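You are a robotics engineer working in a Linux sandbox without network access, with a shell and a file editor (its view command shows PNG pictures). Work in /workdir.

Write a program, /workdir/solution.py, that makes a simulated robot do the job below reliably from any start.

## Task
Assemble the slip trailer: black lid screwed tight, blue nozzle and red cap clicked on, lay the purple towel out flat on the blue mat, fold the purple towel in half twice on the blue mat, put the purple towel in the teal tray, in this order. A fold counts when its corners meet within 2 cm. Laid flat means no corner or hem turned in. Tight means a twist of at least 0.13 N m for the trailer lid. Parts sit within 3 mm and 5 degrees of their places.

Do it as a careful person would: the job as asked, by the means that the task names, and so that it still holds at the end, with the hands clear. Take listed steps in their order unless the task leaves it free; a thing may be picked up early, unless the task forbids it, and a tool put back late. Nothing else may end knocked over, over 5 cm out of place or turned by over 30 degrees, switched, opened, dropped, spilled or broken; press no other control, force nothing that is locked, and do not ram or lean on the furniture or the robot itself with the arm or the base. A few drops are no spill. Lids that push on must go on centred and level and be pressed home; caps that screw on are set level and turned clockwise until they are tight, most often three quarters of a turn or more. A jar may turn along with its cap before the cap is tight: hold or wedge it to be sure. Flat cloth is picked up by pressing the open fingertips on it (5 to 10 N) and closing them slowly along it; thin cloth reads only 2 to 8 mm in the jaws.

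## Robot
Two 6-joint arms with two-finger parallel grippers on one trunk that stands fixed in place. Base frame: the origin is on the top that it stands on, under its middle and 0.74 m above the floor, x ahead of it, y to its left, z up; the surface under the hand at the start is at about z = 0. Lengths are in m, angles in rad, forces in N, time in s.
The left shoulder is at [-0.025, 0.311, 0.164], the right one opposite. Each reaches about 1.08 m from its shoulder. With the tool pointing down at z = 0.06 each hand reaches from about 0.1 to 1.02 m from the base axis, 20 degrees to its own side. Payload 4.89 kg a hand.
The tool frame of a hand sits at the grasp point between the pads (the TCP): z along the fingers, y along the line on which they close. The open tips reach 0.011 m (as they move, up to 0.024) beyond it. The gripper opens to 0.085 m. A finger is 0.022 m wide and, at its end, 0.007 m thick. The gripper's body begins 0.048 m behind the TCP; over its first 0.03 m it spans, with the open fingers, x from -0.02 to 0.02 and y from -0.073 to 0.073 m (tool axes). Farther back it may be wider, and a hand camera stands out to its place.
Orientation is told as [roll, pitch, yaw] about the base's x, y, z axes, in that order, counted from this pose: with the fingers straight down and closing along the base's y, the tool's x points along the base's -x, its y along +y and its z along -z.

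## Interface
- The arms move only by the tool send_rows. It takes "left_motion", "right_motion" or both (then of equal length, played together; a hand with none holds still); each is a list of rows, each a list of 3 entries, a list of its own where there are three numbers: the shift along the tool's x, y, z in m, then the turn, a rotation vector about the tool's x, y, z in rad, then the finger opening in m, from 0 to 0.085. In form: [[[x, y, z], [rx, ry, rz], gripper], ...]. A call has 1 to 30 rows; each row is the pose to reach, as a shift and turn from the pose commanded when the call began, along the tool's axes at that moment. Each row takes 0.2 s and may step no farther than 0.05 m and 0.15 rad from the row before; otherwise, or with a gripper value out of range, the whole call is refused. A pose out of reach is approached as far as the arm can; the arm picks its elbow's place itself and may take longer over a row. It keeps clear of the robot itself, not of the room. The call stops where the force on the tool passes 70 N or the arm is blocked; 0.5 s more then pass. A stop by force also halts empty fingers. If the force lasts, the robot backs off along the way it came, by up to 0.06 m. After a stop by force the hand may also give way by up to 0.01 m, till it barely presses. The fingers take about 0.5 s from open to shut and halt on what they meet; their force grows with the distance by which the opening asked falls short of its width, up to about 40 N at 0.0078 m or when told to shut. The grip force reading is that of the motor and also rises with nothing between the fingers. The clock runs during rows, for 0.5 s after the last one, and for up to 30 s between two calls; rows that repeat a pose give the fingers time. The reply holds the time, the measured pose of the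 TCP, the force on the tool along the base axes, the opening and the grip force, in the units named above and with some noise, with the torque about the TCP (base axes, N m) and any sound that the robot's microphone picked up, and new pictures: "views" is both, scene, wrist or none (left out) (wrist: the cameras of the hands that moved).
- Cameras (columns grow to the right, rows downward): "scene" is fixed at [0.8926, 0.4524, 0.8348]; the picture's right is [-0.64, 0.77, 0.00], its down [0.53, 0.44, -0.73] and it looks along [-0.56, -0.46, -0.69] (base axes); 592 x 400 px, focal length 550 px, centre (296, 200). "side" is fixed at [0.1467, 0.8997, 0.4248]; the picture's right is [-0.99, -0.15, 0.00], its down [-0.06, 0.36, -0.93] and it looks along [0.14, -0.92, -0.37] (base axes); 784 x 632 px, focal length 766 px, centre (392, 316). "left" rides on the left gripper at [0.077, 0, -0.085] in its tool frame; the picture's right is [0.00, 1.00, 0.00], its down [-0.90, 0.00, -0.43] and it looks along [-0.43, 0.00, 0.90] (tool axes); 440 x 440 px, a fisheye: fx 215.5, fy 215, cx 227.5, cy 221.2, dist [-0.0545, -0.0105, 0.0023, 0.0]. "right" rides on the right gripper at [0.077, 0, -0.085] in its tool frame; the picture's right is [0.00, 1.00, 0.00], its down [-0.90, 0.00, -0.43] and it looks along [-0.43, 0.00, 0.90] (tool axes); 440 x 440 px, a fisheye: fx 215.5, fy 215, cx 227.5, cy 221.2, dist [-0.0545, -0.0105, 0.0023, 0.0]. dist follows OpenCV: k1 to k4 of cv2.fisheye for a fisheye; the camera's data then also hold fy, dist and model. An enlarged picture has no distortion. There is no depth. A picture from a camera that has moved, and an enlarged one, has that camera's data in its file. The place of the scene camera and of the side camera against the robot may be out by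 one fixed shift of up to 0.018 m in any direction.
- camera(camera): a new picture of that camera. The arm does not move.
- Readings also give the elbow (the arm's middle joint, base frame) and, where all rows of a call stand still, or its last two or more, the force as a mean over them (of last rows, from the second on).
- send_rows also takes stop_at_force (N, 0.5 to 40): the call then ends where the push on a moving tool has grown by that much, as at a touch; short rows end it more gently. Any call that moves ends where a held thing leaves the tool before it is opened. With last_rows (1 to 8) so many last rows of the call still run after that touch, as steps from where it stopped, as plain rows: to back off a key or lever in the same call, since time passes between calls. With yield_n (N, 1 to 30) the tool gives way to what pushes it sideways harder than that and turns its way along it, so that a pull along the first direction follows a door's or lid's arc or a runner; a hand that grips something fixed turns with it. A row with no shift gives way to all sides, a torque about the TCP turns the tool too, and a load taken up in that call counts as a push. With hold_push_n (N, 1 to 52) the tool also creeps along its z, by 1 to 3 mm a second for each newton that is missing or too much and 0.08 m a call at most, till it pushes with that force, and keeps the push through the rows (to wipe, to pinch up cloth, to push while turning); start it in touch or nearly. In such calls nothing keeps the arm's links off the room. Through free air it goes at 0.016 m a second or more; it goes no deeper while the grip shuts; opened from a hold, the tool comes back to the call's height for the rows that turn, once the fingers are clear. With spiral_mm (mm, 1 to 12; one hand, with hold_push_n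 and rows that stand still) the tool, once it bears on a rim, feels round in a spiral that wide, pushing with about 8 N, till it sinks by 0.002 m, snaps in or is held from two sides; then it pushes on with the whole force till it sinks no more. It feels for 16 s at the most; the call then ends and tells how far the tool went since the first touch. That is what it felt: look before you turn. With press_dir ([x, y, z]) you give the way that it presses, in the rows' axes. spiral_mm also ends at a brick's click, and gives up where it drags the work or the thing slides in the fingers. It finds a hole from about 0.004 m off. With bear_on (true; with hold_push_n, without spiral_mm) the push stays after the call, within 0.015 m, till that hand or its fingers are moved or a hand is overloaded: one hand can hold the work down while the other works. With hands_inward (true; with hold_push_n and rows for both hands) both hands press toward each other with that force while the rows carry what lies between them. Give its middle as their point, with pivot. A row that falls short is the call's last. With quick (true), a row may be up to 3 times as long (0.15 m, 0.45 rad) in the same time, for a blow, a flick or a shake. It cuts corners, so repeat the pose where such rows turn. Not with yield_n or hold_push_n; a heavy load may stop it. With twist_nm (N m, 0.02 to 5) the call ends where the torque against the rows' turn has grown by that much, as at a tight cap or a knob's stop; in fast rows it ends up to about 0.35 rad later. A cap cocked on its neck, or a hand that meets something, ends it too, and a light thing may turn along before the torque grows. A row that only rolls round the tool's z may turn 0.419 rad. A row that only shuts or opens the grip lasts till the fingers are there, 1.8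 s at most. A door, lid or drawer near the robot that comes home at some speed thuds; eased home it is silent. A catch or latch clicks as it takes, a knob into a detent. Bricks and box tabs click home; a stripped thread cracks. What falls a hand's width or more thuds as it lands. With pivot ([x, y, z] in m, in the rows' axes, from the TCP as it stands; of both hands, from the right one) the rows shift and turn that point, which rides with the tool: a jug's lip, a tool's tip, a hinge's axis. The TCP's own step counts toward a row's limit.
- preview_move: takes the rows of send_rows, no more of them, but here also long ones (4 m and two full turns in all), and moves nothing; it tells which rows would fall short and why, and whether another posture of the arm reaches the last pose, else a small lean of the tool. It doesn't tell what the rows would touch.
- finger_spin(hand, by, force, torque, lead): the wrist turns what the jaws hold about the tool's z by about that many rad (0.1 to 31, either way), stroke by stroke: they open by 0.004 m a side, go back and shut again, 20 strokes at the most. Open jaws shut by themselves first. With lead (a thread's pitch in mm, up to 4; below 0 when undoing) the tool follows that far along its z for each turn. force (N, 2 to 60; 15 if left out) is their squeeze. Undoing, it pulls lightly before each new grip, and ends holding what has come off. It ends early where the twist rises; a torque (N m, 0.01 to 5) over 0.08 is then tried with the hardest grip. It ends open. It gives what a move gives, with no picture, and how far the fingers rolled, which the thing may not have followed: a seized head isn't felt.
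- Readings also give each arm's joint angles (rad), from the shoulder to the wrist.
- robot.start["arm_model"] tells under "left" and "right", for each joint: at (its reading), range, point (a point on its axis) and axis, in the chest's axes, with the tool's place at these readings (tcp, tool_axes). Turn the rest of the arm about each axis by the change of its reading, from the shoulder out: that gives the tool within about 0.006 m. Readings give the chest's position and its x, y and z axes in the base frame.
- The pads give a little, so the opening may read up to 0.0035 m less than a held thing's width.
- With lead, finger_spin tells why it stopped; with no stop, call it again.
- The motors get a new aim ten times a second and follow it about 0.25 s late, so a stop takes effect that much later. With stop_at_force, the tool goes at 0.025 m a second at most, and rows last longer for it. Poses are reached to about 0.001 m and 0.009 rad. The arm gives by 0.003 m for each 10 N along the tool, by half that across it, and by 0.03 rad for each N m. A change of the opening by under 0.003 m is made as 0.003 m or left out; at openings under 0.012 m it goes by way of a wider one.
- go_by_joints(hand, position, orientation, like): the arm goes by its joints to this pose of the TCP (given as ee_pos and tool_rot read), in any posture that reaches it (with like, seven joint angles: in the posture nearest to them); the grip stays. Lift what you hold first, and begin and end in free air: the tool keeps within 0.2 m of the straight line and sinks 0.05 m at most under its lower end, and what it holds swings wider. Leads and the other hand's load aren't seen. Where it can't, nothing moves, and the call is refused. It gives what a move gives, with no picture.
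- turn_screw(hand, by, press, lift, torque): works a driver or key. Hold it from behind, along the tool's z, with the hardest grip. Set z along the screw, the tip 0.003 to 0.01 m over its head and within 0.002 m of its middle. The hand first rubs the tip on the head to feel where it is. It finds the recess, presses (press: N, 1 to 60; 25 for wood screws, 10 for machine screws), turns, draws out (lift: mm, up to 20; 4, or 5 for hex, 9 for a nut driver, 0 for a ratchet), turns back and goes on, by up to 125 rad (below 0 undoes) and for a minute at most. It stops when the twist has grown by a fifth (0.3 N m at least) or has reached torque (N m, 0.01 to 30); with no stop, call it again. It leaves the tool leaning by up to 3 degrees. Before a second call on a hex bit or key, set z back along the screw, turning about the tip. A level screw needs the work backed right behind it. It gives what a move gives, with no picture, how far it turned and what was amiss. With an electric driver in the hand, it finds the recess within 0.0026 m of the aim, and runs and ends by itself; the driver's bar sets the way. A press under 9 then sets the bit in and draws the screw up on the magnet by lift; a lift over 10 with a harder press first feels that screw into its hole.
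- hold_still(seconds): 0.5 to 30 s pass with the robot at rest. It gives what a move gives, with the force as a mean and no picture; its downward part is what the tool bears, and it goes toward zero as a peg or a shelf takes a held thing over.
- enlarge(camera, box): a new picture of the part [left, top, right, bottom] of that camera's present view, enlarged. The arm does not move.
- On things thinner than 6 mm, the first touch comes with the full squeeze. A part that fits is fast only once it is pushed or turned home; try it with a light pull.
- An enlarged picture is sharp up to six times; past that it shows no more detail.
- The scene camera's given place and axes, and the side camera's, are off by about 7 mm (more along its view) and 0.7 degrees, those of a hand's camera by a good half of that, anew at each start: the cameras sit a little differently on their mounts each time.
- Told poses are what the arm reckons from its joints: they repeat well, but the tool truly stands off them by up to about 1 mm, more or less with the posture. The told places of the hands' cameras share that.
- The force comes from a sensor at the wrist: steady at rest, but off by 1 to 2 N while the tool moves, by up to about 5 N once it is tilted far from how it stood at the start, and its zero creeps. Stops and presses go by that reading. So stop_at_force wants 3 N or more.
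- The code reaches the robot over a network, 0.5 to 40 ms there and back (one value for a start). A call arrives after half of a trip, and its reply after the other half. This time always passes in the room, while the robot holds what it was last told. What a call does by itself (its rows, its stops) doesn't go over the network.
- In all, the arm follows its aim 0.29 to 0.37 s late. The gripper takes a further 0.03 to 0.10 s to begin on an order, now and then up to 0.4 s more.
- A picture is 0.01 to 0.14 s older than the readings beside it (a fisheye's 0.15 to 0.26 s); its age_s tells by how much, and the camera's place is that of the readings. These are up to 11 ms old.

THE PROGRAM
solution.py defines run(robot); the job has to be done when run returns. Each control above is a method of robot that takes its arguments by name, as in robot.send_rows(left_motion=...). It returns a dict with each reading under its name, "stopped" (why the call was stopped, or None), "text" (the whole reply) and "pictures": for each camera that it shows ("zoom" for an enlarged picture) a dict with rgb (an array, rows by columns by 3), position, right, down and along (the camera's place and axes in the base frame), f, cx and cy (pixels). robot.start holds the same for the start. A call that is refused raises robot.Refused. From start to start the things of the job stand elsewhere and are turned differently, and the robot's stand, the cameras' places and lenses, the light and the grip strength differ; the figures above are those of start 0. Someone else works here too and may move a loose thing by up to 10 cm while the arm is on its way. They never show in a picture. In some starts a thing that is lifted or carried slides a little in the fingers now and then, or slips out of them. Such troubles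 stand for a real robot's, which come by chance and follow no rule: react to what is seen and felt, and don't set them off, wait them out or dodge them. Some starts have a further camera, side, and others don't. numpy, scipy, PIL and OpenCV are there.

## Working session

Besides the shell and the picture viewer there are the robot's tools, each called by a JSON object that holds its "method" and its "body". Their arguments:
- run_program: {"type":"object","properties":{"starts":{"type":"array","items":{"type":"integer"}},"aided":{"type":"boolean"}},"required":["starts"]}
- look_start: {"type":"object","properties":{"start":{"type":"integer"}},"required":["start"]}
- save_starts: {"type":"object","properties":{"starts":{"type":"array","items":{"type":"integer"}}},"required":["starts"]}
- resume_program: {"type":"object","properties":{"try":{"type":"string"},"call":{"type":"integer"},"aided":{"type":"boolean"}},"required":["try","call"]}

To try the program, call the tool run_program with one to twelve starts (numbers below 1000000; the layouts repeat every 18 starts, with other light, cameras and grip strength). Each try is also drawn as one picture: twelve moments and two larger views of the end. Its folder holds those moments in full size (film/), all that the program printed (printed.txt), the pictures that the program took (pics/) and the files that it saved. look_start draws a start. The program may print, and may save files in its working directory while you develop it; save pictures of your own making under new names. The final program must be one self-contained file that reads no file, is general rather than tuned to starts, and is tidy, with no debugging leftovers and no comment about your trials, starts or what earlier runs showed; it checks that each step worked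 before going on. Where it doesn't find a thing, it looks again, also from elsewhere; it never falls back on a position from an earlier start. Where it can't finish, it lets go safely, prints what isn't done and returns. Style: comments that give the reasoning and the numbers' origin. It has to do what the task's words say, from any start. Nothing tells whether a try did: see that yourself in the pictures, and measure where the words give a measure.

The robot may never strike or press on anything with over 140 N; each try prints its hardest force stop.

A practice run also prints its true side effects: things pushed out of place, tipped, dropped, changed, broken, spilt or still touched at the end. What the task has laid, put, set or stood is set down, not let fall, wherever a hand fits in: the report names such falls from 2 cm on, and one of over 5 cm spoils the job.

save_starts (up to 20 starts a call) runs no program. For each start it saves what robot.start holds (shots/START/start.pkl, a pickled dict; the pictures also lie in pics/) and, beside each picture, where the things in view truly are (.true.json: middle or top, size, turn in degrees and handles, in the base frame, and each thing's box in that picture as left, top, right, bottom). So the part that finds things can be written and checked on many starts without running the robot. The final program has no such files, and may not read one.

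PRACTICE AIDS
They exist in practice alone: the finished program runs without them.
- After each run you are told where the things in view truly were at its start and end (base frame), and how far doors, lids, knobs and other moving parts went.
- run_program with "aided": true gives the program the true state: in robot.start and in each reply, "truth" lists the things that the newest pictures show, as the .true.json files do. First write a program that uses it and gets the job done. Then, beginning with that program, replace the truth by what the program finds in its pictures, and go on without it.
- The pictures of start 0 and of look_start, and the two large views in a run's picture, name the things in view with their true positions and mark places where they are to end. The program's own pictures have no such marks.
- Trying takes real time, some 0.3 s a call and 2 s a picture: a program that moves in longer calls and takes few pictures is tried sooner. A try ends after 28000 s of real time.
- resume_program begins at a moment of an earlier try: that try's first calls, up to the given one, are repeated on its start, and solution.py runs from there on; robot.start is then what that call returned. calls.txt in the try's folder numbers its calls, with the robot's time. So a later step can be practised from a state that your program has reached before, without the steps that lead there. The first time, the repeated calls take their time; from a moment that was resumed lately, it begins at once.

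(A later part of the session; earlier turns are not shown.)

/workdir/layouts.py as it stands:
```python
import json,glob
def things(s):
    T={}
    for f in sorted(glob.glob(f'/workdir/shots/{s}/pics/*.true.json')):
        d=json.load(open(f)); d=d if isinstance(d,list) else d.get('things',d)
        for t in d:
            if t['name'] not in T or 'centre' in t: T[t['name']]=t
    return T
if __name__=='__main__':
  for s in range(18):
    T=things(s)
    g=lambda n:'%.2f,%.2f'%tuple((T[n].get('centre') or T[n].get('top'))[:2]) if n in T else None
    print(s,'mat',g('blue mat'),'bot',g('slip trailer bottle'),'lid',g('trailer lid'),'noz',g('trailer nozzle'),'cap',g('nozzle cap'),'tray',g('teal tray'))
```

```bash
cd /workdir && cat fin/g_trailer.py
```

```text
# ---------------------------------------------------------------------------------------------
# Assembling the slip trailer
# ---------------------------------------------------------------------------------------------

# Heights of each part's open end over the table: level with the top of what it goes onto, and home.
MEETS = {LID: 0.084, NOZZLE: 0.095, CAP: 0.120}
HOME = {LID: 0.070, NOZZLE: 0.086, CAP: 0.104}
ON_THREAD = 0.075  # the lid when it rests on the thread, 10.4 rad from tight at a pitch of 3 mm
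STROKE = 5.7  # of the wrist, within its range
HELD_STROKE = 1.1  # beside the left hand, where the two stay 10 mm apart
HOLD_LEAN = 0.9  # of the left hand: its body is then under the right one's, its camera off the table
TIGHT = 0.2  # N m: the 0.13 asked for, and a margin for the reading's noise
LID_PUSH, SNAP_PUSH = 12, 17  # N. A weak grip of 24 N lets a part slide from about 18 N on.


def upright_at(point, roll):
    """The upright tool at this point, with the last joint at this angle."""
    joints = arm_joints(RIGHT, Pose(point, down()))
    return Pose(point, down(0.0 if joints is None else joints[5] - roll))


class Assembly(Handler):
    def __init__(self, table):
        super().__init__(table)
        self.lid_on = False
        self.tried = None  # the part last pushed on, which a failed try may have left there

    # -- the bottle --

    def find_bottle(self):
        """The bottle's axis to a few tenths of a millimetre, from straight above its dark mouth or
        its lid: seen from there, an error in height makes none in place."""
        table = self.table
        shape, floor = (LID, HOME[LID]) if self.lid_on else (MOUTH, 0.0)
        for point in table.places(BOTTLE):
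            for _ in range(4):
                table.look_down(point, table.trailer_top + 0.055)
                view = self.eyes.close(RIGHT, point + 0.08 * UP, 0.04)
                fits = [fit_outline(view, pixels, lambda x, y: shape.standing(x, y, floor), box[:2], (0.001,) * 2)
                        for pixels, box in outlines(view, shape, table.mat, 0.08)]
                part, miss = min(fits, key=lambda fit: fit[1], default=(None, 1))
                say('bottle', part and part.base, miss, 'nadir', view.position)
                seen = [flat(part.base)] if miss < 0.0012 else table.sightings(self.eyes.wide(RIGHT), BOTTLE)
                if not seen:
                    break
                last, point = point, min(seen, key=lambda place: norm(place - point))
                table.parts[BOTTLE] = BOTTLE.standing(*point[:2])
                if miss < 0.0012 and norm(point - last) < 0.006:
                    return point
        raise Trouble("the bottle is nowhere to be seen")

    def workable(self, point, margin=0.004):
        """Whether the upright hand can turn all round over a bottle at this point."""
        obstacles = self.table.obstacles(BOTTLE)
        return all(self.table.room(upright_at(point + 0.093 * UP, roll), 0.05, obstacles) > margin
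                   for roll in np.linspace(-STROKE / 2, STROKE / 2, 20))

    def shift_bottle(self, suits):
        """Move the bottle to the nearest place that suits. It skims the table, so that it would
        stay on its foot if it slipped."""
        table, arms = self.table, self.arms
        start = self.find_bottle()
        self.pick_anyhow(table.parts[BOTTLE])
        grip, obstacles = arms.pose(RIGHT), table.obstacles()
        for distance, yaw in itertools.product(np.arange(0.0, 0.3, 0.01), YAWS):
            way = np.linspace(0, distance, 8)[:, None] * toward(yaw)
            beside = norm((start + way)[:, None, :2] - obstacles[:, :2]) - obstacles[:, 2] - BOTTLE.radius
            if (beside.min() > min(0.008, beside[0].min() - 1e-6) and suits(start + way[-1])
                    and all(table.room(Pose(grip.p + step, grip.R), 0.05, obstacles) > 0 for step in way)):
                table.parts[BOTTLE] = BOTTLE.standing(*(start + way[-1])[:2])
                arms.shift([RIGHT], 0.006 * UP)
                arms.shift([RIGHT], way[-1], seconds=1 + 10 * distance)
                arms.touch(RIGHT, 0.012, step=0.002)
                self.let_go()
                return self.withdraw()
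        raise Trouble("there is no free place for the bottle")

    # -- putting the parts on --

    def bring_over(self, shape):
        """Take the part and hold it 10 mm above its place."""
        arms = self.arms
        self.take_upright(shape)
        axis = self.find_bottle()
        if not self.workable(axis):
            raise Trouble("the bottle stands where the hand has no room")
        roll = np.clip(arm_joints(RIGHT, arms.pose(RIGHT))[5], -2.4, 2.4)
        R = upright_at(axis + 0.1 * UP, -STROKE / 2 if shape is LID else roll).R
        hover = Pose(axis + INJECT.get(shape.name, 0 * X) + (MEETS[shape] + 0.01) * UP - R @ self.in_hand(), R)
        arms.travel(RIGHT, hover, height=arms.pose(RIGHT).p[2])
        arms.settle(RIGHT, hover, 0.0003)

    def in_hand(self):
        """The held part's open end in the tool frame. The pads centre it along their own line."""
        part, grip = self.held
        return grip.R.T @ (part.base - grip.p) * vec(1, 0, 1)

    def height(self):
        """Of the held part's open end, unless it has slid in the fingers."""
        pose = self.arms.pose(RIGHT)
        return (pose.p + pose.R @ self.in_hand())[2]

    def sink_to(self, height, force):
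        return self.arms.touch(RIGHT, self.height() - height, force, step=0.002 if force < 10 else 0.001)

    def feel_round(self):
        """Let a part that bears on a rim find its way in; tell how far it sank."""
        before = self.height()
        self.arms.send({RIGHT: [(self.arms.pose(RIGHT), 0)] * 2}, hold_push_n=8, spiral_mm=5)
        self.unload()
        return before - self.height()

    def roll_to(self, angle, **options):
        return self.arms.roll(RIGHT, angle - arm_joints(RIGHT, self.arms.pose(RIGHT))[5], **options)

    def start_lid(self):
        """Set the lid on the neck. Where it goes straight on, give it the first stroke too."""
        self.bring_over(LID)
        if not self.sink_to(ON_THREAD - 0.006, 4):
            raise Trouble("the lid did not meet the bottle's neck")
        say('LID touch', self.height())
        if self.height() > (MEETS[LID] + ON_THREAD) / 2 and self.feel_round() > 0.005:
            # It is on the neck, but may sit off the tool's axis. Turning would drag the bottle.
            self.lid_on = True
            self.let_go()
            return self.withdraw()
        before = self.height()
        stopped = self.roll_to(STROKE / 2, step=0.25, hold_push_n=LID_PUSH, twist_nm=TIGHT)
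        say('LID sank', before - self.height(), stopped)
        # On the thread a stroke draws it down by 2.7 mm; on the rim, or cocked, it stays up.
        if stopped or before - self.height() < 0.0014:
            self.roll_to(-STROKE / 2, step=0.25, hold_push_n=5)
            self.unload()
            raise Trouble("the lid did not take the thread")
        self.lid_on = True

    def new_grip(self, roll):
        """Open, turn the wrist to this angle, and take hold of the lid again."""
        held = self.held
        self.let_go()
        self.roll_to(roll)
        self.close(LID, self.arms.opening[RIGHT] - 0.006)
        self.held = held

    def bottle_grips(self, lid_grip):
        """Poses in which the left hand can hold the bottle's body, each with the angle of the right
        wrist at which the two hands stand side by side, their cameras out of the way."""
        table, axis, options = self.table, flat(lid_grip), []
        obstacles = table.obstacles(BOTTLE)
        for aside in np.arange(-1.4, 1.41, 0.1):
            side = heading(SHOULDER * MIRROR[LEFT] - axis) + aside
            R = leaning(toward(side), HOLD_LEAN) @ down(side + math.pi)
            grip = backed(Pose(axis + 0.04 * UP, R), 0.008)
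            room = min(table.room(backed(grip, by), OPEN, obstacles, LEFT) for by in (0, 0.05, 0.12))
            roll = arm_joints(RIGHT, Pose(lid_grip, down(side)))[5]
            if room > 0.003 and abs(roll) + HELD_STROKE / 2 < ROLL_RANGE:
                options.append((abs(aside) - 50 * min(room, 0.02), (grip, roll)))
        return best_first(options)

    def tighten(self):
        """On the table the bottle turns along from about 0.05 N m on, so the left hand holds it."""
        arms = self.arms
        options = self.bottle_grips(arms.pose(RIGHT).p)
        for grip, roll in options[:6]:
            self.new_grip(roll - HELD_STROKE / 2)
            if arms.reaches(LEFT, backed(grip, 0.12)):
                break
        else:
            raise Trouble("the left hand cannot get at the bottle")
        arms.travel(LEFT, backed(grip, 0.12), OPEN)
        try:
            arms.move({LEFT: grip}, seconds=2.0)
            arms.settle(LEFT, grip, 0.001)
            arms.grip([LEFT], 0.07, 0.062, 0.056, 0.052, 0.048, 0.045, 0.045)
            if arms.gap(LEFT) < 0.048:
                raise Trouble("the left hand missed the bottle")
            for _ in range(12):  # enough for the whole thread, had the bottle turned along
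                stopped = self.roll_to(roll + HELD_STROKE / 2, step=0.05, twist_nm=TIGHT)
                say('LID twist', arms.reply["right_torque"], arms.reply["left_torque"], stopped)
                if stopped and "torque" in stopped:
                    return self.let_go()
                self.new_grip(roll - HELD_STROKE / 2)
            raise Trouble("the lid did not come tight")
        finally:
            arms.grip([LEFT], 0.056, 0.07, OPEN, OPEN)
            arms.move({LEFT: backed(arms.pose(LEFT), 0.12)}, seconds=1.5)
            arms.travel(LEFT, PARKED[LEFT])

    def screw_lid(self):
        if not self.lid_on:
            self.start_lid()
        self.table.trailer_top = ON_THREAD + LID.length
        if not self.held:
            lid = LID.standing(*self.find_bottle()[:2], ON_THREAD)
            self.pick(lid, [upright_at(upright_grip(lid, 0).p, -STROKE / 2)])
            self.roll_to(STROKE / 2, step=0.25, hold_push_n=LID_PUSH, twist_nm=TIGHT)
        self.new_grip(-STROKE / 2)
        self.roll_to(STROKE / 2, step=0.25, hold_push_n=LID_PUSH, twist_nm=TIGHT)
        say('LID down', self.height())
        self.tighten()

    def sits(self, shape, axis):
        """Whether the right camera, as it stands, shows the part on the trailer."""
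        part = shape.standing(*axis[:2], HOME[shape])
        view = self.eyes.close(RIGHT, part.centre, 0.035)
        rings = part.rings()[:2]
        inside = (rings + rings.mean(axis=(0, 1))) / 2
        share = sample(shape.colour(view, self.table.mat), view.project(inside)).mean()
        say('sits', shape.name, share)
        return share > 0.4

    def push_on(self, shape):
        """Push the held part on. It snaps home at about 12 N."""
        arms = self.arms
        snaps = arms.snaps
        for _ in range(3):
            if not self.sink_to(HOME[shape] - 0.004, 4):
                raise Trouble(f"the {shape.name} did not meet the trailer")
            say('PRESS touch', self.height())
            self.sink_to(HOME[shape] - 0.004 - SNAP_PUSH * COMPLIANCE, SNAP_PUSH)
            say('PRESS end', self.height(), arms.snaps - snaps)
            if arms.snaps > snaps or self.height() < MEETS[shape] - 0.006:
                break
            self.feel_round()
        else:
            raise Trouble(f"the {shape.name} does not find its seat")
        self.let_go()
        return arms.snaps > snaps

    def press_on(self, shape, axis):
        """A weak grip lets the part slide before it snaps; a fingertip on its top cannot slide."""
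        arms = self.arms
        snaps = arms.snaps
        top = upright_at(axis + (HOME[shape] + shape.length + fingertip(0)) * UP, 0.0)
        hover = self.table.go([Pose(top.p + 0.025 * UP + 0.0035 * top.R[:, 1], top.R)], 0.0)
        arms.settle(RIGHT, hover)
        arms.touch(RIGHT, 0.028, step=0.002)
        arms.touch(RIGHT, 0.02, force=30, step=0.001)
        self.unload()
        return arms.snaps > snaps

    def click_on(self, shape):
        """Tell whether it was heard to snap."""
        if self.tried is shape:
            axis = self.find_bottle()
            if self.sits(shape, axis):
                return self.press_on(shape, axis)
        self.bring_over(shape)
        self.tried = shape
        return self.push_on(shape)

    def add(self, shape):
        table = self.table
        if BOTTLE in table.parts and not self.workable(table.parts[BOTTLE].base):
            self.shift_bottle(lambda place: self.workable(place, 0.012))
        if shape is LID:
            self.screw_lid()
        elif not self.click_on(shape):
            raise Trouble(f"the {shape.name} did not click")
        # Pressing pushes the bottle a few millimetres along; it now stands under the hand.
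        axis = flat(self.arms.pose(RIGHT).p)
        table.parts[BOTTLE], table.trailer_top = BOTTLE.standing(*axis[:2]), HOME[shape] + shape.length
        self.withdraw()
        if shape is not LID and not self.sits(shape, axis):
            raise Trouble(f"the {shape.name} did not stay on")
```

{"method": "run_program", "body": {"starts": [13,15,5,6,17,26], "aided": true}}

```text
start 13: the program ran to its end; ended at 366 s after 235 calls; force stops 0; side effects: none; picture: runs/043_start13/film.png
truly, at the start (base frame, m): slip trailer bottle middle [0.547, -0.265, 0.042], turned -45.0 degrees; trailer lid middle [0.442, -0.273, 0.013], turned -2.0 degrees; trailer nozzle middle [0.277, -0.293, 0.007], turned -9.0 degrees; nozzle cap middle [0.166, -0.289, 0.008], turned -148.0 degrees; purple towel middle [0.25, 0.072, 0.021], its own corners [[0.169, 0.054, 0.003], [0.273, 0.148, 0.004], [0.382, 0.055, 0.003], [0.189, -0.025, 0.003]], 29% lying open; blue mat top [0.37, 0.025, 0.0], turned -90.0 degrees; teal tray top [0.312, -0.505, 0.004], turned -89.0 degrees; clay pat middle [0.81, -0.3, 0.134], turned -79.0 degrees; clay pat middle [0.81, -0.375, 0.134], turned -79.0 degrees; clay pat middle [0.81, -0.45, 0.134], turned -81.0 degrees; clay scale tare button middle [0.945, -0.324, 0.139], slid to -0.0 (shut 0.0, open 0.002); round sponge middle [0.82, -0.56, 0.134]; clay scale middle [1.0, -0.41, 0.129], turned 180.0 degrees
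truly, at the end (base frame, m): slip trailer bottle middle [0.547, -0.261, 0.042], turned -176.0 degrees; trailer lid middle [0.547, -0.261, 0.083], turned -136.0 degrees; trailer nozzle middle [0.547, -0.261, 0.103], turned 33.0 degrees; nozzle cap middle [0.547, -0.261, 0.115], turned 15.0 degrees; purple towel middle [0.25, 0.072, 0.021], its own corners [[0.169, 0.054, 0.003], [0.273, 0.148, 0.004], [0.382, 0.055, 0.003], [0.189, -0.025, 0.003]], 29% lying open; blue mat top [0.37, 0.025, 0.0], turned -90.0 degrees; teal tray top [0.312, -0.505, 0.004], turned -89.0 degrees; clay pat middle [0.81, -0.3, 0.134], turned -79.0 degrees; clay pat middle [0.81, -0.375, 0.134], turned -79.0 degrees; clay pat middle [0.81, -0.45, 0.134], turned -81.0 degrees; folded orange t-shirt middle [0.301, 0.45, 0.031], turned -89.0 degrees; teal tray middle [0.312, -0.505, 0.02], turned 1.0 degrees; clay scale tare button middle [0.945, -0.324, 0.139], slid to -0.0 (shut 0.0, open 0.002); round sponge middle [0.82, -0.56, 0.134]
truly, parts that move: clay scale tare button slides from 0 (shut) to 2 (open) mm: -0 at the start, -0 to -0 on the way, -0 at the end
VARIANT last [0, 0]
lid t 170.3 96 [('er lid', [0.547, -0.262, 0.083], 0), ('bottle', [0.547, -0.262, 0.042], 0)]
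nozzle t 275.2 167 [('nozzle', [0.547, -0.261, 0.103], 0), ('bottle', [0.547, -0.261, 0.042], 0)]
cap t 365.9 235 [('le cap', [0.547, -0.261, 0.115], 0), ('bottle', [0.547, -0.261, 0.042], 0)]

start 15: the program ran to its end; ended at 325 s after 214 calls; force stops 0; side effects: none; picture: runs/043_start15/film.png
truly, at the start (base frame, m): slip trailer bottle middle [0.119, -0.085, 0.042], turned -110.0 degrees; trailer lid middle [0.21, -0.16, 0.013], turned -161.0 degrees; trailer nozzle middle [0.499, -0.137, 0.007], turned -173.0 degrees; nozzle cap middle [0.309, -0.167, 0.008], turned 119.0 degrees; purple towel middle [0.25, 0.222, 0.021], its own corners [[0.169, 0.204, 0.003], [0.273, 0.298, 0.004], [0.382, 0.205, 0.003], [0.189, 0.125, 0.003]], 29% lying open; blue mat top [0.37, 0.175, 0.0], turned -90.0 degrees; teal tray top [0.315, -0.351, 0.004], turned -80.0 degrees; round sponge middle [0.82, -0.41, 0.134]; clay pat middle [0.81, -0.15, 0.134], turned -79.0 degrees; teal tray middle [0.315, -0.351, 0.02], turned 10.0 degrees; clay pat middle [0.81, -0.3, 0.134], turned -81.0 degrees; clay pat middle [0.81, -0.225, 0.134], turned -79.0 degrees; tile press die tray middle [0.92, -0.612, 0.141], slid to 0.0 (shut 0.0, open 0.115); word stamp middle [0.79, -0.81, 0.149], turned -175.0 degrees
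truly, at the end (base frame, m): slip trailer bottle middle [0.163, -0.086, 0.042], turned 116.0 degrees; trailer lid middle [0.163, -0.086, 0.083], turned 18.0 degrees; trailer nozzle middle [0.163, -0.086, 0.103], turned 138.0 degrees; nozzle cap middle [0.163, -0.086, 0.115], turned 3.0 degrees; purple towel middle [0.25, 0.222, 0.021], its own corners [[0.169, 0.204, 0.003], [0.273, 0.298, 0.004], [0.382, 0.205, 0.003], [0.189, 0.125, 0.003]], 29% lying open; blue mat top [0.37, 0.175, 0.0], turned -90.0 degrees; teal tray top [0.315, -0.351, 0.004], turned -80.0 degrees; folded orange t-shirt middle [0.301, 0.6, 0.031], turned -89.0 degrees; folded orange t-shirt middle [0.3, 0.592, 0.01], turned -91.0 degrees; teal tray middle [0.315, -0.351, 0.02], turned 10.0 degrees; orange t-shirt middle [0.605, 0.625, 0.036], its own corners (two of the hem, then the upper outer ends) [[0.535, 0.623, 0.006], [0.596, 0.624, 0.006], [0.635, 0.529, 0.005], [0.548, 0.706, 0.009]], the middle of its top edge [0.69, 0.627, 0.007], 19% lying open; shirt basket middle [0.6, 0.62, 0.03], turned -90.0 degrees
truly, parts that move: tile press die tray slides from 0 (shut) to 115 (open) mm: 0 at the start, 0 to 0 on the way, 0 at the end; clay scale tare button slides from 0 (shut) to 2 (open) mm: -0 at the start, -0 to -0 on the way, -0 at the end
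VARIANT last [0, 0]
lid t 195.0 112 [('er lid', [0.163, -0.086, 0.083], 0), ('bottle', [0.163, -0.086, 0.042], 0)]
nozzle t 264.1 162 [('nozzle', [0.163, -0.086, 0.103], 0), ('bottle', [0.163, -0.086, 0.042], 0)]
cap t 324.6 214 [('le cap', [0.163, -0.086, 0.115], 0), ('bottle', [0.163, -0.086, 0.042], 0)]

start 5: the program ran to its end; ended at 320 s after 214 calls; force stops 0; side effects: none; picture: runs/043_start5/film.png
truly, at the start (base frame, m): slip trailer bottle middle [0.235, -0.223, 0.042], turned 10.0 degrees; trailer lid middle [0.553, -0.229, 0.013], turned -9.0 degrees; trailer nozzle middle [0.389, -0.249, 0.007], turned -22.0 degrees; nozzle cap middle [0.485, -0.272, 0.008], turned 161.0 degrees; purple towel middle [0.25, 0.122, 0.021], its own corners [[0.169, 0.104, 0.003], [0.273, 0.198, 0.004], [0.382, 0.105, 0.003], [0.189, 0.025, 0.003]], 29% lying open; blue mat top [0.37, 0.075, 0.0], turned -90.0 degrees; teal tray top [0.339, -0.437, 0.004], turned -84.0 degrees; teal tray middle [0.339, -0.437, 0.02], turned 6.0 degrees; clay pat middle [0.81, -0.25, 0.134], turned -79.0 degrees; clay pat middle [0.81, -0.325, 0.134], turned -79.0 degrees
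truly, at the end (base frame, m): slip trailer bottle middle [0.238, -0.217, 0.042], turned -121.0 degrees; trailer lid middle [0.238, -0.217, 0.083], turned -128.0 degrees; trailer nozzle middle [0.238, -0.217, 0.103], turned 118.0 degrees; nozzle cap middle [0.238, -0.217, 0.115], turned -25.0 degrees; purple towel middle [0.25, 0.122, 0.021], its own corners [[0.169, 0.104, 0.003], [0.273, 0.198, 0.004], [0.382, 0.105, 0.003], [0.189, 0.025, 0.003]], 29% lying open; blue mat top [0.37, 0.075, 0.0], turned -90.0 degrees; teal tray top [0.339, -0.437, 0.004], turned -84.0 degrees; teal tray middle [0.339, -0.437, 0.02], turned 6.0 degrees; folded orange t-shirt middle [0.301, 0.5, 0.031], turned -89.0 degrees; folded orange t-shirt middle [0.3, 0.492, 0.01], turned -91.0 degrees; orange t-shirt middle [0.605, 0.525, 0.036], its own corners (two of the hem, then the upper outer ends) [[0.535, 0.523, 0.006], [0.596, 0.524, 0.006], [0.635, 0.429, 0.005], [0.548, 0.606, 0.009]], the middle of its top edge [0.69, 0.527, 0.007], 19% lying open; shirt basket middle [0.6, 0.52, 0.03], turned -90.0 degrees
truly, parts that move: clay scale tare button slides from 0 (shut) to 2 (open) mm: -0 at the start, -0 to -0 on the way, -0 at the end
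VARIANT last [0, 0]
lid t 169.4 96 [('er lid', [0.237, -0.218, 0.083], 0), ('bottle', [0.237, -0.218, 0.042], 0)]
nozzle t 230.6 142 [('nozzle', [0.238, -0.218, 0.103], 0), ('bottle', [0.238, -0.218, 0.042], 0)]
cap t 320.2 214 [('le cap', [0.238, -0.217, 0.115], 0), ('bottle', [0.238, -0.217, 0.042], 0)]

start 6: the program ran to its end; ended at 1134 s after 920 calls; force stops 0; side effects: none; picture: runs/043_start6/film.png
truly, at the start (base frame, m): slip trailer bottle middle [0.625, -0.283, 0.042], turned 106.0 degrees; trailer lid middle [0.452, -0.262, 0.013], turned 144.0 degrees; trailer nozzle middle [0.363, -0.27, 0.007], turned 154.0 degrees; nozzle cap middle [0.515, -0.31, 0.008], turned 6.0 degrees; purple towel middle [0.3, 0.072, 0.021], its own corners [[0.219, 0.054, 0.003], [0.323, 0.148, 0.004], [0.432, 0.055, 0.003], [0.239, -0.026, 0.003]], 29% lying open; blue mat top [0.42, 0.025, 0.0], turned -90.0 degrees; teal tray top [0.343, -0.499, 0.004], turned -71.0 degrees; teal tray middle [0.343, -0.499, 0.02], turned 19.0 degrees; clay pat middle [0.86, -0.45, 0.134], turned -81.0 degrees
truly, at the end (base frame, m): slip trailer bottle middle [0.626, -0.28, 0.042], turned 12.0 degrees; trailer lid middle [0.626, -0.28, 0.083], turned 49.0 degrees; trailer nozzle middle [0.626, -0.28, 0.103], turned -34.0 degrees; nozzle cap middle [0.499, -0.219, 0.007], turned 116.0 degrees; purple towel middle [0.3, 0.072, 0.021], its own corners [[0.219, 0.054, 0.003], [0.323, 0.148, 0.004], [0.432, 0.055, 0.003], [0.239, -0.026, 0.003]], 29% lying open; blue mat top [0.42, 0.025, 0.0], turned -90.0 degrees; teal tray top [0.343, -0.499, 0.004], turned -71.0 degrees; folded orange t-shirt middle [0.351, 0.45, 0.031], turned -89.0 degrees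; teal tray middle [0.343, -0.499, 0.02], turned 19.0 degrees; folded orange t-shirt middle [0.35, 0.442, 0.01], turned -91.0 degrees; clay pat middle [0.86, -0.3, 0.134], turned -79.0 degrees; clay pat middle [0.86, -0.375, 0.134], turned -79.0 degrees; orange t-shirt middle [0.655, 0.475, 0.036], its own corners (two of the hem, then the upper outer ends) [[0.585, 0.473, 0.006], [0.647, 0.474, 0.006], [0.685, 0.379, 0.005], [0.598, 0.555, 0.009]], the middle of its top edge [0.74, 0.477, 0.007], 19% lying open; clay pat middle [0.86, -0.45, 0.134], turned -81.0 degrees; shirt basket middle [0.65, 0.47, 0.03], turned -90.0 degrees
truly, parts that move: clay scale tare button slides from 0 (shut) to 2 (open) mm: -0 at the start, -0 to -0 on the way, -0 at the end
VARIANT [0, 0]
lid t 173.6 87 [('er lid', [0.625, -0.282, 0.083], 0), ('bottle', [0.625, -0.282, 0.042], 0)]
nozzle t 244.4 135 [('nozzle', [0.626, -0.28, 0.103], 0), ('bottle', [0.626, -0.28, 0.042], 0)]
TROUBLE 257 the cap will not stand up
TROUBLE 388 the cap will not stand up
TROUBLE 519 the cap will not stand up
TROUBLE 653 the cap will not stand up
TROUBLE 784 the cap will not stand up
TROUBLE 917 the cap will not stand up
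cap t 1134.1 920 [('le cap', [0.499, -0.219, 0.007], 90), ('bottle', [0.626, -0.28, 0.042], 0)]

start 17: the program ran to its end; ended at 330 s after 212 calls; force stops 0; side effects: none; picture: runs/043_start17/film.png
truly, at the start (base frame, m): slip trailer bottle middle [0.583, -0.319, 0.042], turned 60.0 degrees; trailer lid middle [0.441, -0.272, 0.013], turned 137.0 degrees; trailer nozzle middle [0.352, -0.26, 0.007], turned 149.0 degrees; nozzle cap middle [0.321, -0.328, 0.008], turned -3.0 degrees; purple towel middle [0.3, 0.072, 0.021], its own corners [[0.219, 0.054, 0.003], [0.323, 0.148, 0.004], [0.432, 0.055, 0.003], [0.239, -0.025, 0.003]], 29% lying open; blue mat top [0.42, 0.025, 0.0], turned -90.0 degrees; teal tray top [0.369, -0.48, 0.004], turned -86.0 degrees; teal tray middle [0.369, -0.48, 0.02], turned 4.0 degrees
truly, at the end (base frame, m): slip trailer bottle middle [0.554, -0.263, 0.042], turned -71.0 degrees; trailer lid middle [0.554, -0.263, 0.083], turned 47.0 degrees; trailer nozzle middle [0.554, -0.264, 0.103], turned -5.0 degrees; nozzle cap middle [0.554, -0.264, 0.115], turned 0.0 degrees; purple towel middle [0.3, 0.072, 0.021], its own corners [[0.219, 0.054, 0.003], [0.323, 0.148, 0.004], [0.432, 0.055, 0.003], [0.239, -0.025, 0.003]], 29% lying open; blue mat top [0.42, 0.025, 0.0], turned -90.0 degrees; teal tray top [0.369, -0.48, 0.004], turned -86.0 degrees; clay pat middle [0.86, -0.3, 0.134], turned -79.0 degrees; clay pat middle [0.86, -0.375, 0.134], turned -79.0 degrees; folded orange t-shirt middle [0.351, 0.45, 0.031], turned -89.0 degrees; teal tray middle [0.369, -0.48, 0.02], turned 4.0 degrees; folded orange t-shirt middle [0.35, 0.442, 0.01], turned -91.0 degrees; clay pat middle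 [0.86, -0.45, 0.134], turned -81.0 degrees; round sponge middle [0.87, -0.56, 0.134]; clay scale tare button middle [0.995, -0.324, 0.139], slid to -0.0 (shut 0.0, open 0.002)
truly, parts that move: clay scale tare button slides from 0 (shut) to 2 (open) mm: -0 at the start, -0 to -0 on the way, -0 at the end
VARIANT last [0, 0]
lid t 167.7 95 [('er lid', [0.554, -0.264, 0.083], 0), ('bottle', [0.554, -0.264, 0.042], 0)]
nozzle t 235.4 145 [('nozzle', [0.554, -0.263, 0.103], 0), ('bottle', [0.554, -0.263, 0.042], 0)]
cap t 329.6 212 [('le cap', [0.554, -0.264, 0.115], 0), ('bottle', [0.554, -0.263, 0.042], 0)]

start 26: the program ran to its end; ended at 321 s after 219 calls; force stops 0; side effects: none; picture: runs/043_start26/film.png
truly, at the start (base frame, m): slip trailer bottle middle [0.584, -0.116, 0.042], turned 92.0 degrees; trailer lid middle [0.16, -0.069, 0.013], turned 109.0 degrees; trailer nozzle middle [0.245, -0.153, 0.007], turned -60.0 degrees; nozzle cap middle [0.453, -0.114, 0.008], turned -153.0 degrees; purple towel middle [0.3, 0.222, 0.021], its own corners [[0.219, 0.204, 0.003], [0.323, 0.298, 0.004], [0.432, 0.205, 0.003], [0.239, 0.124, 0.003]], 29% lying open; blue mat top [0.42, 0.175, 0.0], turned -90.0 degrees; teal tray top [0.527, -0.344, 0.004], turned -116.0 degrees; teal tray middle [0.527, -0.344, 0.02], turned -26.0 degrees; clay pat middle [0.86, -0.15, 0.134], turned -79.0 degrees; round sponge middle [0.87, -0.41, 0.134]; clay pat middle [0.86, -0.225, 0.134], turned -79.0 degrees; clay pat middle [0.86, -0.3, 0.134], turned -81.0 degrees
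truly, at the end (base frame, m): slip trailer bottle middle [0.584, -0.118, 0.042], turned -40.0 degrees; trailer lid middle [0.584, -0.118, 0.083], turned -21.0 degrees; trailer nozzle middle [0.585, -0.118, 0.103], turned 15.0 degrees; nozzle cap middle [0.585, -0.118, 0.115], turned 34.0 degrees; purple towel middle [0.3, 0.222, 0.021], its own corners [[0.219, 0.204, 0.003], [0.323, 0.298, 0.004], [0.432, 0.205, 0.003], [0.239, 0.124, 0.003]], 29% lying open; blue mat top [0.42, 0.175, 0.0], turned -90.0 degrees; teal tray top [0.527, -0.344, 0.004], turned -116.0 degrees; clay pat middle [0.86, -0.15, 0.134], turned -79.0 degrees; teal tray middle [0.527, -0.344, 0.02], turned -26.0 degrees; clay pat middle [0.86, -0.225, 0.134], turned -79.0 degrees; folded orange t-shirt middle [0.351, 0.6, 0.031], turned -89.0 degrees; clay pat middle [0.86, -0.3, 0.134], turned -81.0 degrees; folded orange t-shirt middle [0.35, 0.592, 0.01], turned -91.0 degrees; round sponge middle [0.87, -0.41, 0.134]; orange t-shirt middle [0.655, 0.625, 0.036], its own corners (two of the hem, then the upper outer ends) [[0.585, 0.623, 0.006], [0.647, 0.624, 0.006], [0.685, 0.529, 0.005], [0.598, 0.705, 0.009]], the middle of its top edge [0.74, 0.627, 0.007], 19% lying open; shirt basket middle [0.65, 0.62, 0.03], turned -90.0 degrees
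VARIANT last [0, 0]
lid t 165.6 97 [('er lid', [0.584, -0.118, 0.083], 0), ('bottle', [0.584, -0.118, 0.042], 0)]
nozzle t 232.8 147 [('nozzle', [0.584, -0.118, 0.103], 0), ('bottle', [0.584, -0.118, 0.042], 0)]
cap t 321.2 219 [('le cap', [0.585, -0.118, 0.115], 0), ('bottle', [0.584, -0.118, 0.042], 0)]
```

```bash
cd /workdir && cat lg.sh; ./lg.sh 043_start6 136 215 210 | cut -c1-230 | head -150
```

```text
#!/bin/bash
# lg.sh RUN FROM TO : compact log lines for calls FROM..TO
awk -v a=$2 -v b=$3 '{ if ($1 ~ /^[0-9]+$/) n=$1; if (n>=a && n<=b && $2!="preview") print }' /workdir/runs/$1/log.txt | sed -e 's/; the commanded pose.*//' -e 's/stopped in row/row/' -e 's/(right hand): //' -e "s/'//g" -e 's/, /,/g' -e 's/0\./\./g' | cut -c1-${4:-190}
137 r t 246.2 [.5536,-.3814,.1399] [.003,.003,-1.047] F [.4,.6,-.9] T [-.05,.06,.0] gap .0853 .1 
139 camera {camera: right} cap
140 enlarge {camera: right,box: [185,83,272,170]} cap
fit cap (array([ .5149,-.3087, .0068]),array([.9949,.101 ,.    ])) 8.560443217518311e-05
142 r t 251.1 [.5133,-.3085,.0694] [-.007,.0,.103] F [.5,.2,-.9] T [.0,.09,.0] gap .0259 .0 
143 r t 252.0 [.5142,-.3093,.0563] [-.007,.0,.103] F [1.3,.6,-.7] T [-.07,.19,.01] gap .0259 .1 
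144 r t 254.2 [.5143,-.3093,.0282] [-.007,.0,.103] F [.3,.1,-1.0] T [.0,.05,-.01] gap .0259 .0 {stop_at_force: 5}
145 r t 255.3 [.5137,-.3082,.0253] [-.007,.0,.103] F [.2,.7,-.8] T [-.07,.04,-.01] gap .0259 .1 
146 r t 256.4 [.5141,-.3095,.0252] [-.007,.0,.103] F [.7,.7,-.3] T [-.05,.11,.0] gap .0259 .1 
147 r t 257.6 [.5137,-.3085,.0253] [-.007,.0,.103] F [.9,.8,-.4] T [-.09,.14,.0] gap .0259 .0 
148 r t 259.9 [.5143,-.308,.0257] [-.007,.0,.103] F [.1,.5,-.4] T [-.06,.04,-.01] gap .014 31.2 
150 r t 261.5 [.5142,-.3081,.0696] [-.007,.0,.103] F [.1,-.4,-1.6] T [.09,.02,-.01] gap .014 3.9 
151 r t 262.6 [.499,-.22,.0708] [-.004,.004,.363] F [.6,-.1,-1.1] T [.07,.08,-.01] gap .014 3.4 
152 r t 263.6 [.4995,-.2197,.0505] [-.004,.004,.365] F [-.2,.4,-.7] T [-.02,-.01,.0] gap .014 3.7 
153 r t 267.1 [.4995,-.2196,.0257] [-.004,.004,.365] F [.3,.6,.3] T [-.06,.03,.0] gap .014 3.9 {stop_at_force: 3.0}
    >> ["row 15 the force on the tool changed by as much as was asked
154 r t 269.2 [.4995,-.2196,.0255] [-.004,.004,.363] F [.5,.5,-.7] T [-.04,.08,-.01] gap .0299 .1 
155 r t 271.0 [.5,-.2192,.0758] [-.003,.0,.363] F [-.1,.6,-1.5] T [-.06,-.01,-.02] gap .0299 .1 
157 r t 272.7 [.562,-.1696,.1394] [.002,.0,.7] F [.7,.0,-1.5] T [.01,.1,-.01] gap .0853 .0 
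159 camera {camera: right} cap
160 enlarge {camera: right,box: [183,83,271,170]} cap
fit cap (array([ .4996,-.2176, .0068]),array([.9316,.3634,.    ])) .00010793155162144207
164 r t 275.9 [.4995,-.2186,.0706] [-.004,-.002,.377] F [.8,-.2,-1.6] T [.05,.12,-.02] gap .0259 .1 
165 r t 276.8 [.498,-.2177,.0552] [-.004,.0,.379] F [-.8,-.3,-.5] T [.07,-.1,.01] gap .0259 .0 
166 r t 278.9 [.4988,-.2175,.0287] [-.004,.0,.379] F [.1,1.3,-.4] T [-.17,.01,.01] gap .0259 .0 {stop_at_force: 5}
167 r t 28.1 [.4989,-.2177,.0256] [-.004,.0,.379] F [-.1,.7,-.4] T [-.09,-.02,.01] gap .0259 .1 
168 r t 282.5 [.4989,-.2177,.0254] [-.004,.0,.37] F [.0,.2,-.9] T [.0,.02,.0] gap .014 3.5 
170 r t 284.1 [.498,-.2182,.0699] [-.004,.0,.37] F [.7,.2,-1.4] T [-.01,.11,.02] gap .014 31.3 
171 r t 285.0 [.4993,-.2197,.0699] [-.004,.0,.37] F [.7,.5,-.7] T [-.04,.12,-.02] gap .014 3.6 
172 r t 286.0 [.4999,-.2206,.0507] [-.004,.0,.37] F [.2,.1,-1.3] T [-.01,.02,.02] gap .014 3.9 
173 r t 289.6 [.5001,-.2202,.0253] [-.004,.0,.37] F [.3,-.2,.1] T [.07,.03,.0] gap .014 3.5 {stop_at_force: 3.0}
    >> ["row 15 the force on the tool changed by as much as was asked
174 r t 291.3 [.5001,-.2202,.0252] [-.004,.0,.37] F [-.1,-.4,-.7] T [.09,-.01,-.01] gap .0302 .1 
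175 r t 293.0 [.4996,-.2203,.0751] [-.004,-.002,.37] F [-.3,.3,-1.3] T [-.01,-.05,-.01] gap .0302 .1 
177 r t 294.7 [.5632,-.1691,.1399] [-.002,.004,.701] F [-.7,.6,-1.1] T [-.08,-.1,.02] gap .0853 .1 
179 camera {camera: right} cap
180 enlarge {camera: right,box: [185,82,272,169]} cap
fit cap (array([ .5004,-.2198, .0068]),array([.9318,.3629,.    ])) .00010656455742993407
184 r t 297.9 [.4996,-.2199,.0699] [.003,.0,.375] F [.3,.2,-.9] T [.0,.05,.01] gap .0252 .1 
185 r t 298.9 [.4991,-.2202,.0556] [.004,.0,.377] F [.3,.7,-.8] T [-.06,.05,.01] gap .0252 .1 
186 r t 301.0 [.4992,-.2205,.0287] [.004,.002,.377] F [.2,.4,-.1] T [-.03,.04,.0] gap .0252 .1 {stop_at_force: 5}
187 r t 302.1 [.4993,-.2204,.0255] [.002,.0,.377] F [.7,-.3,-.5] T [.07,.12,-.01] gap .0252 .1 
188 r t 304.1 [.4993,-.2204,.0253] [.004,.0,.377] F [1.0,-.2,-.5] T [.05,.16,-.02] gap .0144 31.0 
190 r t 305.6 [.4994,-.2204,.0698] [.004,.0,.377] F [.7,.5,-1.4] T [-.05,.12,.0] gap .0144 31.0 
191 r t 306.6 [.4993,-.2205,.0702] [.004,.0,.377] F [1.1,.7,-1.7] T [-.07,.17,.01] gap .0144 31.0 
192 r t 307.5 [.4989,-.2206,.0501] [.004,.002,.377] F [.6,.4,-.7] T [-.03,.09,-.01] gap .0144 3.5 
193 r t 311.1 [.499,-.2206,.0249] [.002,.0,.377] F [.4,.3,.2] T [-.02,.05,.01] gap .0144 3.7 {stop_at_force: 3.0}
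    >> ["row 15 the force on the tool changed by as much as was asked
194 r t 313.0 [.4989,-.2206,.0247] [.004,.0,.377] F [-.1,.4,-.3] T [-.03,.01,.01] gap .0299 .2 
195 r t 314.7 [.4987,-.2209,.0749] [.002,.0,.377] F [.7,.5,-1.7] T [-.06,.09,-.01] gap .0299 .1 
197 r t 316.4 [.5634,-.1692,.1403] [.0,.004,.693] F [.3,-.2,-2.1] T [.05,.05,-.02] gap .0853 .0 
199 camera {camera: right} cap
200 enlarge {camera: right,box: [184,82,271,169]} cap
fit cap (array([ .4996,-.2189, .0068]),array([.9285,.3714,.    ])) .0001360066969524194
204 r t 319.6 [.499,-.2193,.0699] [.005,.0,.384] F [.9,.6,-.9] T [-.07,.15,.01] gap .0259 .1 
205 r t 32.5 [.499,-.2194,.0553] [.003,.001,.386] F [.4,.5,-.7] T [-.03,.05,.01] gap .0259 .0 
206 r t 322.6 [.499,-.2195,.0281] [.003,.001,.386] F [.8,.7,-.6] T [-.07,.12,.02] gap .0259 .0 {stop_at_force: 5}
207 r t 323.8 [.4988,-.2196,.0261] [.003,.001,.386] F [1.1,1.2,-.5] T [-.16,.17,.02] gap .0259 .0 
208 r t 324.9 [.4983,-.2186,.0249] [.003,.001,.386] F [1.1,.1,-.3] T [.01,.15,.0] gap .0259 .0 
209 r t 326.1 [.4987,-.2196,.0259] [.004,.002,.384] F [.8,-.2,-.4] T [.06,.11,.0] gap .0259 .0 
210 r t 328.2 [.4987,-.2196,.0258] [.003,.002,.386] F [.6,-.6,-.4] T [.11,.1,.01] gap .014 3.4 
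212 r t 329.8 [.499,-.2195,.0702] [.003,.002,.386] F [.0,-.1,-1.0] T [.05,.01,-.02] gap .014 29.9 
213 r t 33.7 [.4987,-.2209,.0703] [.004,.002,.384] F [.4,.7,-1.4] T [-.07,.06,.0] gap .014 3.9 
214 r t 331.6 [.4992,-.2209,.0507] [.004,.002,.384] F [.6,.1,.1] T [.01,.09,-.01] gap .014 3.5 
215 r t 335.1 [.4998,-.2209,.026] [.004,.002,.385] F [1.2,-.4,.2] T [.09,.15,.0] gap .014 3.5 {stop_at_force: 3.0}
    >> ["row 15 the force on the tool changed by as much as was asked
```

```bash
cd /workdir && cat fin/d_shapes.py; cat off.py; grep -h "LID twist" runs/043_start*/log.txt | cut -c1-200
```

```text
# ---------------------------------------------------------------------------------------------
# Seeing the parts of the trailer
# ---------------------------------------------------------------------------------------------

def filled(mask, view):
    """Highlights cut stripes up to 2 mm wide out of a glossy part's colour: close them."""
    return ~cleaned(~mask, max(1, round(0.0012 * view.focal[0] / view.position[2])))


def is_nozzle(view, mat):
    """On the table any blue will do; in front of the mat it has to be a deeper one."""
    red, blue, light = view.colours
    over_mat = mat.outside(view.ground) < 0.0015 + 2 * view.position[2] / view.focal[0]
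    bare = over_mat & is_mat(view)
    mat_blue = np.median(blue[bare]) if bare.sum() > 5000 else 0.28
    mask = (blue > np.where(over_mat, mat_blue + 0.14, 0.12)) & (red < -0.4 * blue) & (light > 25)
    return filled(mask & ~is_tray(view), view)


def is_cap(view, mat):
    red, blue, _ = view.colours
    return filled((red > 0.45) & (blue < 0.55 * red), view)


def is_black(view, mat):
    light = view.colours[2]
    return light < 0.4 * np.percentile(light, 70)


def is_white(view, mat):
    red, blue, light = view.colours
    table = is_table(view)
    table_blue = np.median(blue[table]) if table.any() else -0.35
    return cleaned((blue > 0.62 * table_blue) & (blue < 0.08) & (abs(red) < 0.12)
                   & (light > 0.6 * np.percentile(light, 70)), 2)


class Shape:
    """A round part. `profile` holds (height over its open end, radius) in mm, measured in
    enlarged pictures. `droops` tell how far its axis points down in each way that it can lie."""

    def __init__(self, name, colour, profile, droops=()):
        self.name, self.colour, self.droops = name, colour, droops
        self.heights, self.radii = np.array(profile).T / 1000
        self.length, self.radius = self.heights.max(), self.radii.max()

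    def standing(self, x, y, floor=0.0):
        return Part(self, vec(x, y, floor), UP)

    def lying(self, x, y, yaw, droop, floor=0.0):
        """With its middle over (x, y) and its lowest point on the floor."""
        axis = math.cos(droop) * toward(yaw) - math.sin(droop) * UP
        lowest = (self.heights * axis[2] - self.radii * norm(flat(axis))).min()
        return Part(self, vec(x, y, floor - lowest) - flat(axis) * self.length / 2, axis)


BOTTLE = Shape("bottle", is_white, [(0, 25), (2, 26), (58, 26), (72, 14), (84, 14)])
MOUTH = Shape("bottle's mouth", is_black, [(77, 10.7), (78, 10.7)])
LID = Shape("lid", is_black, [(0, 17.3), (15, 17.3), (16, 16.5), (16, 5), (23.5, 5), (25, 4)],
            droops=(0, 0.95))
NOZZLE = Shape("nozzle", is_nozzle, [(0, 8.3), (12, 8.2), (18, 3.3), (30, 3.3), (34, 1.3)],
               droops=(0.275,))
CAP = Shape("cap", is_cap, [(0, 6.85), (18.1, 6.85), (19.4, 6.3), (19.9, 5.1)], droops=(0,))

RING = np.linspace(0, 2 * math.pi, 48, endpoint=False)
COMPASS = np.array([toward(angle)[:2] for angle in np.radians(np.arange(0, 360, 1.5))]).T


class Part(namedtuple("Part", "shape base axis")):
    """A shape in a place: the middle of its open end, and its axis from there."""

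    @property
    def centre(self):
        return self.base + self.axis * self.shape.length / 2

    @property
    def upright(self):
        return self.axis[2] > 0.95

    @property
    def floor(self):
        return self.rings()[..., 2].min()

    def rings(self):
        first = unit(np.cross(self.axis, X if abs(self.axis[0]) < 0.7 else Y))
        spokes = np.outer(np.cos(RING), first) + np.outer(np.sin(RING), np.cross(self.axis, first))
        return (self.base + self.shape.heights[:, None, None] * self.axis
                + self.shape.radii[:, None, None] * spokes)

    def outside(self, view, pixels):
        """How far the pixels lie outside the part's outline in this view, in metres at the part.

        The outline is the union of the convex hulls of neighbouring rings, and the distance from
        a convex hull is the largest lead over it in any direction."""
        extent = (view.project(self.rings()) @ COMPASS).max(axis=1)
        hulls = np.maximum(extent[:-1], extent[1:])
        lead = ((pixels @ COMPASS)[:, None, :] - hulls).max(axis=2).min(axis=1)
        return lead * ((self.centre - view.position) @ view.axes[:, 2]) / view.focal[0]


def fit_outline(view, outline, make, guess, steps):
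    """The part `make(*values)` whose outline fits these pixels best, and the mean miss."""
    outline = thinned(outline, 90).astype(float)

    def misses(values):
        # The last value widens the outline: a colour limit never falls just on the edge.
        return make(*values[:-1]).outside(view, outline) - values[-1]

    values, steps = vec(*guess, 0), vec(*steps, 0.001)
    for scale in (0.003, 0.0004):
        values = least_squares(lambda v: 1000 * np.append(forgiving(misses(v), scale), 3 * v[-1]),
                               values, x_scale=steps, max_nfev=25).x
    return make(*values[:-1]), np.minimum(abs(misses(values)), 0.003).mean() + abs(values[-1]) / 3


def outlines(view, shape, mat, height):
    """The patches of the shape's colour and about its size, as (pixels, box at `height`)."""
    found = []
    longest = 1.3 * math.hypot(shape.length - shape.heights[0], 2 * shape.radius)
    for pixels in patches(shape.colour(view, mat)):
        box = Rectangle.around(view.on_level(pixels, height))
        if 1.3 * shape.radius < box.width and box.length < longest:
            found.append((pixels, box))
    return found


def fit_part(view, shape, pixels, box, floor=0.0):
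    """How the part that shows in these pixels stands or lies, and the mean miss."""
    place = (box.x, box.y)
    fits = [fit_outline(view, pixels, lambda x, y: shape.standing(x, y, floor), place, (0.001,) * 2)]
    if fits[0][1] > 0.0003 or shape is not LID:
        fits += [fit_outline(view, pixels, lambda x, y, yaw: shape.lying(x, y, yaw, droop, floor),
                             (*place, box.yaw + k * math.pi / 2), (0.001, 0.001, 0.05))
                 for k in range(4) for droop in shape.droops]
    return sorted(fits, key=lambda fit: fit[1])


# offline helpers
import sys,glob,pickle
sys.path.insert(0,'/workdir')
from lib import *
def load(run,tag=None,cam=None,kind=None):
    out=[]
    for f in sorted(glob.glob('/workdir/runs/%s/d/*.pkl'%run)):
        d=pickle.load(open(f,'rb')); d['file']=f
        k='wide' if d['pic'].get('model')=='fisheye' else 'zoom'
        if (tag is None or d['tag']==tag or (isinstance(tag,tuple) and d['tag'] in tag)) and cam in (None,d['cam']) and kind in (None,k): out.append(d)
    return out
def sheet(ims,cols,size,out='/workdir/v/m.png'):
    ims=[cv2.resize(np.ascontiguousarray(i if i.ndim==3 else np.dstack([i]*3)).astype(np.uint8),(size,int(size*i.shape[0]/i.shape[1])),interpolation=cv2.INTER_AREA) for i in ims]
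    h=max(i.shape[0] for i in ims); W=np.zeros((h*((len(ims)+cols-1)//cols),size*cols,3),np.uint8)
    for k,i in enumerate(ims): W[k//cols*h:k//cols*h+i.shape[0],k%cols*size:(k%cols+1)*size]=i
    cv2.imwrite(out,W[...,::-1])
RUNS=['040_start%d'%s for s in (0,4,6,15,19,21,29,32)]
from layouts import things
def world(s):
    class R: start=pickle.load(open('/workdir/shots/%d/start.pkl'%s,'rb'))
    tr=things(s); g=lambda n: vec(*(tr[n].get('centre') or tr[n]['top']))
    T=Table(Arms(R),None); m=g('blue mat') if 'blue mat' in tr else g('purple towel')+vec(.12,-.047,0)
    T.mat=Rectangle(m[0],m[1],0,.48,.55); T.tray=Rectangle(*g('teal tray')[:2],math.radians(tr['teal tray']['yaw']),.29,.23)
    return T,g
import re as _re
def mounts(run):
    l=[l for l in open('/workdir/runs/%s/log.txt'%run) if l.startswith('SURVEY')][0]
    return {h:np.array([float(x) for x in _re.search(r"'%s': array\(\[([^\]]*)\]"%h,l).group(1).split(',')]) for h in HANDS}
def pic(run,n): return pickle.load(open('/workdir/runs/%s/d/%03d.pkl'%(run,n),'rb'))
def view(run,n):
    d=pic(run,n); return View(d['pic'],mounts(run)[d['cam']])
LID twist [-0.05, 0.03, -0.17] [0.0, 0.16, -0.1] stopped in row 3 (right hand): the torque grew by the amount asked; the commanded pose is now the measured one
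LID twist [0.0, 0.09, -0.14] [-0.26, -0.07, 0.4] stopped in row 5 (right hand): the torque grew by the amount asked; the commanded pose is now the measured one
LID twist [0.0, 0.03, -0.18] [0.17, 0.44, -0.26] stopped in row 4 (right hand): the torque grew by the amount asked; the commanded pose is now the measured one
LID twist [-0.05, -0.13, -0.13] [-0.02, -0.14, 0.31] stopped in row 4 (right hand): the torque grew by the amount asked; the commanded pose is now the measured one
LID twist [0.09, 0.04, -0.19] [0.02, -0.06, 0.31] stopped in row 5 (right hand): the torque grew by the amount asked; the commanded pose is now the measured one
LID twist [0.07, 0.01, -0.14] [-0.05, 0.07, 0.05] stopped in row 5 (right hand): the torque grew by the amount asked; the commanded pose is now the measured one
```

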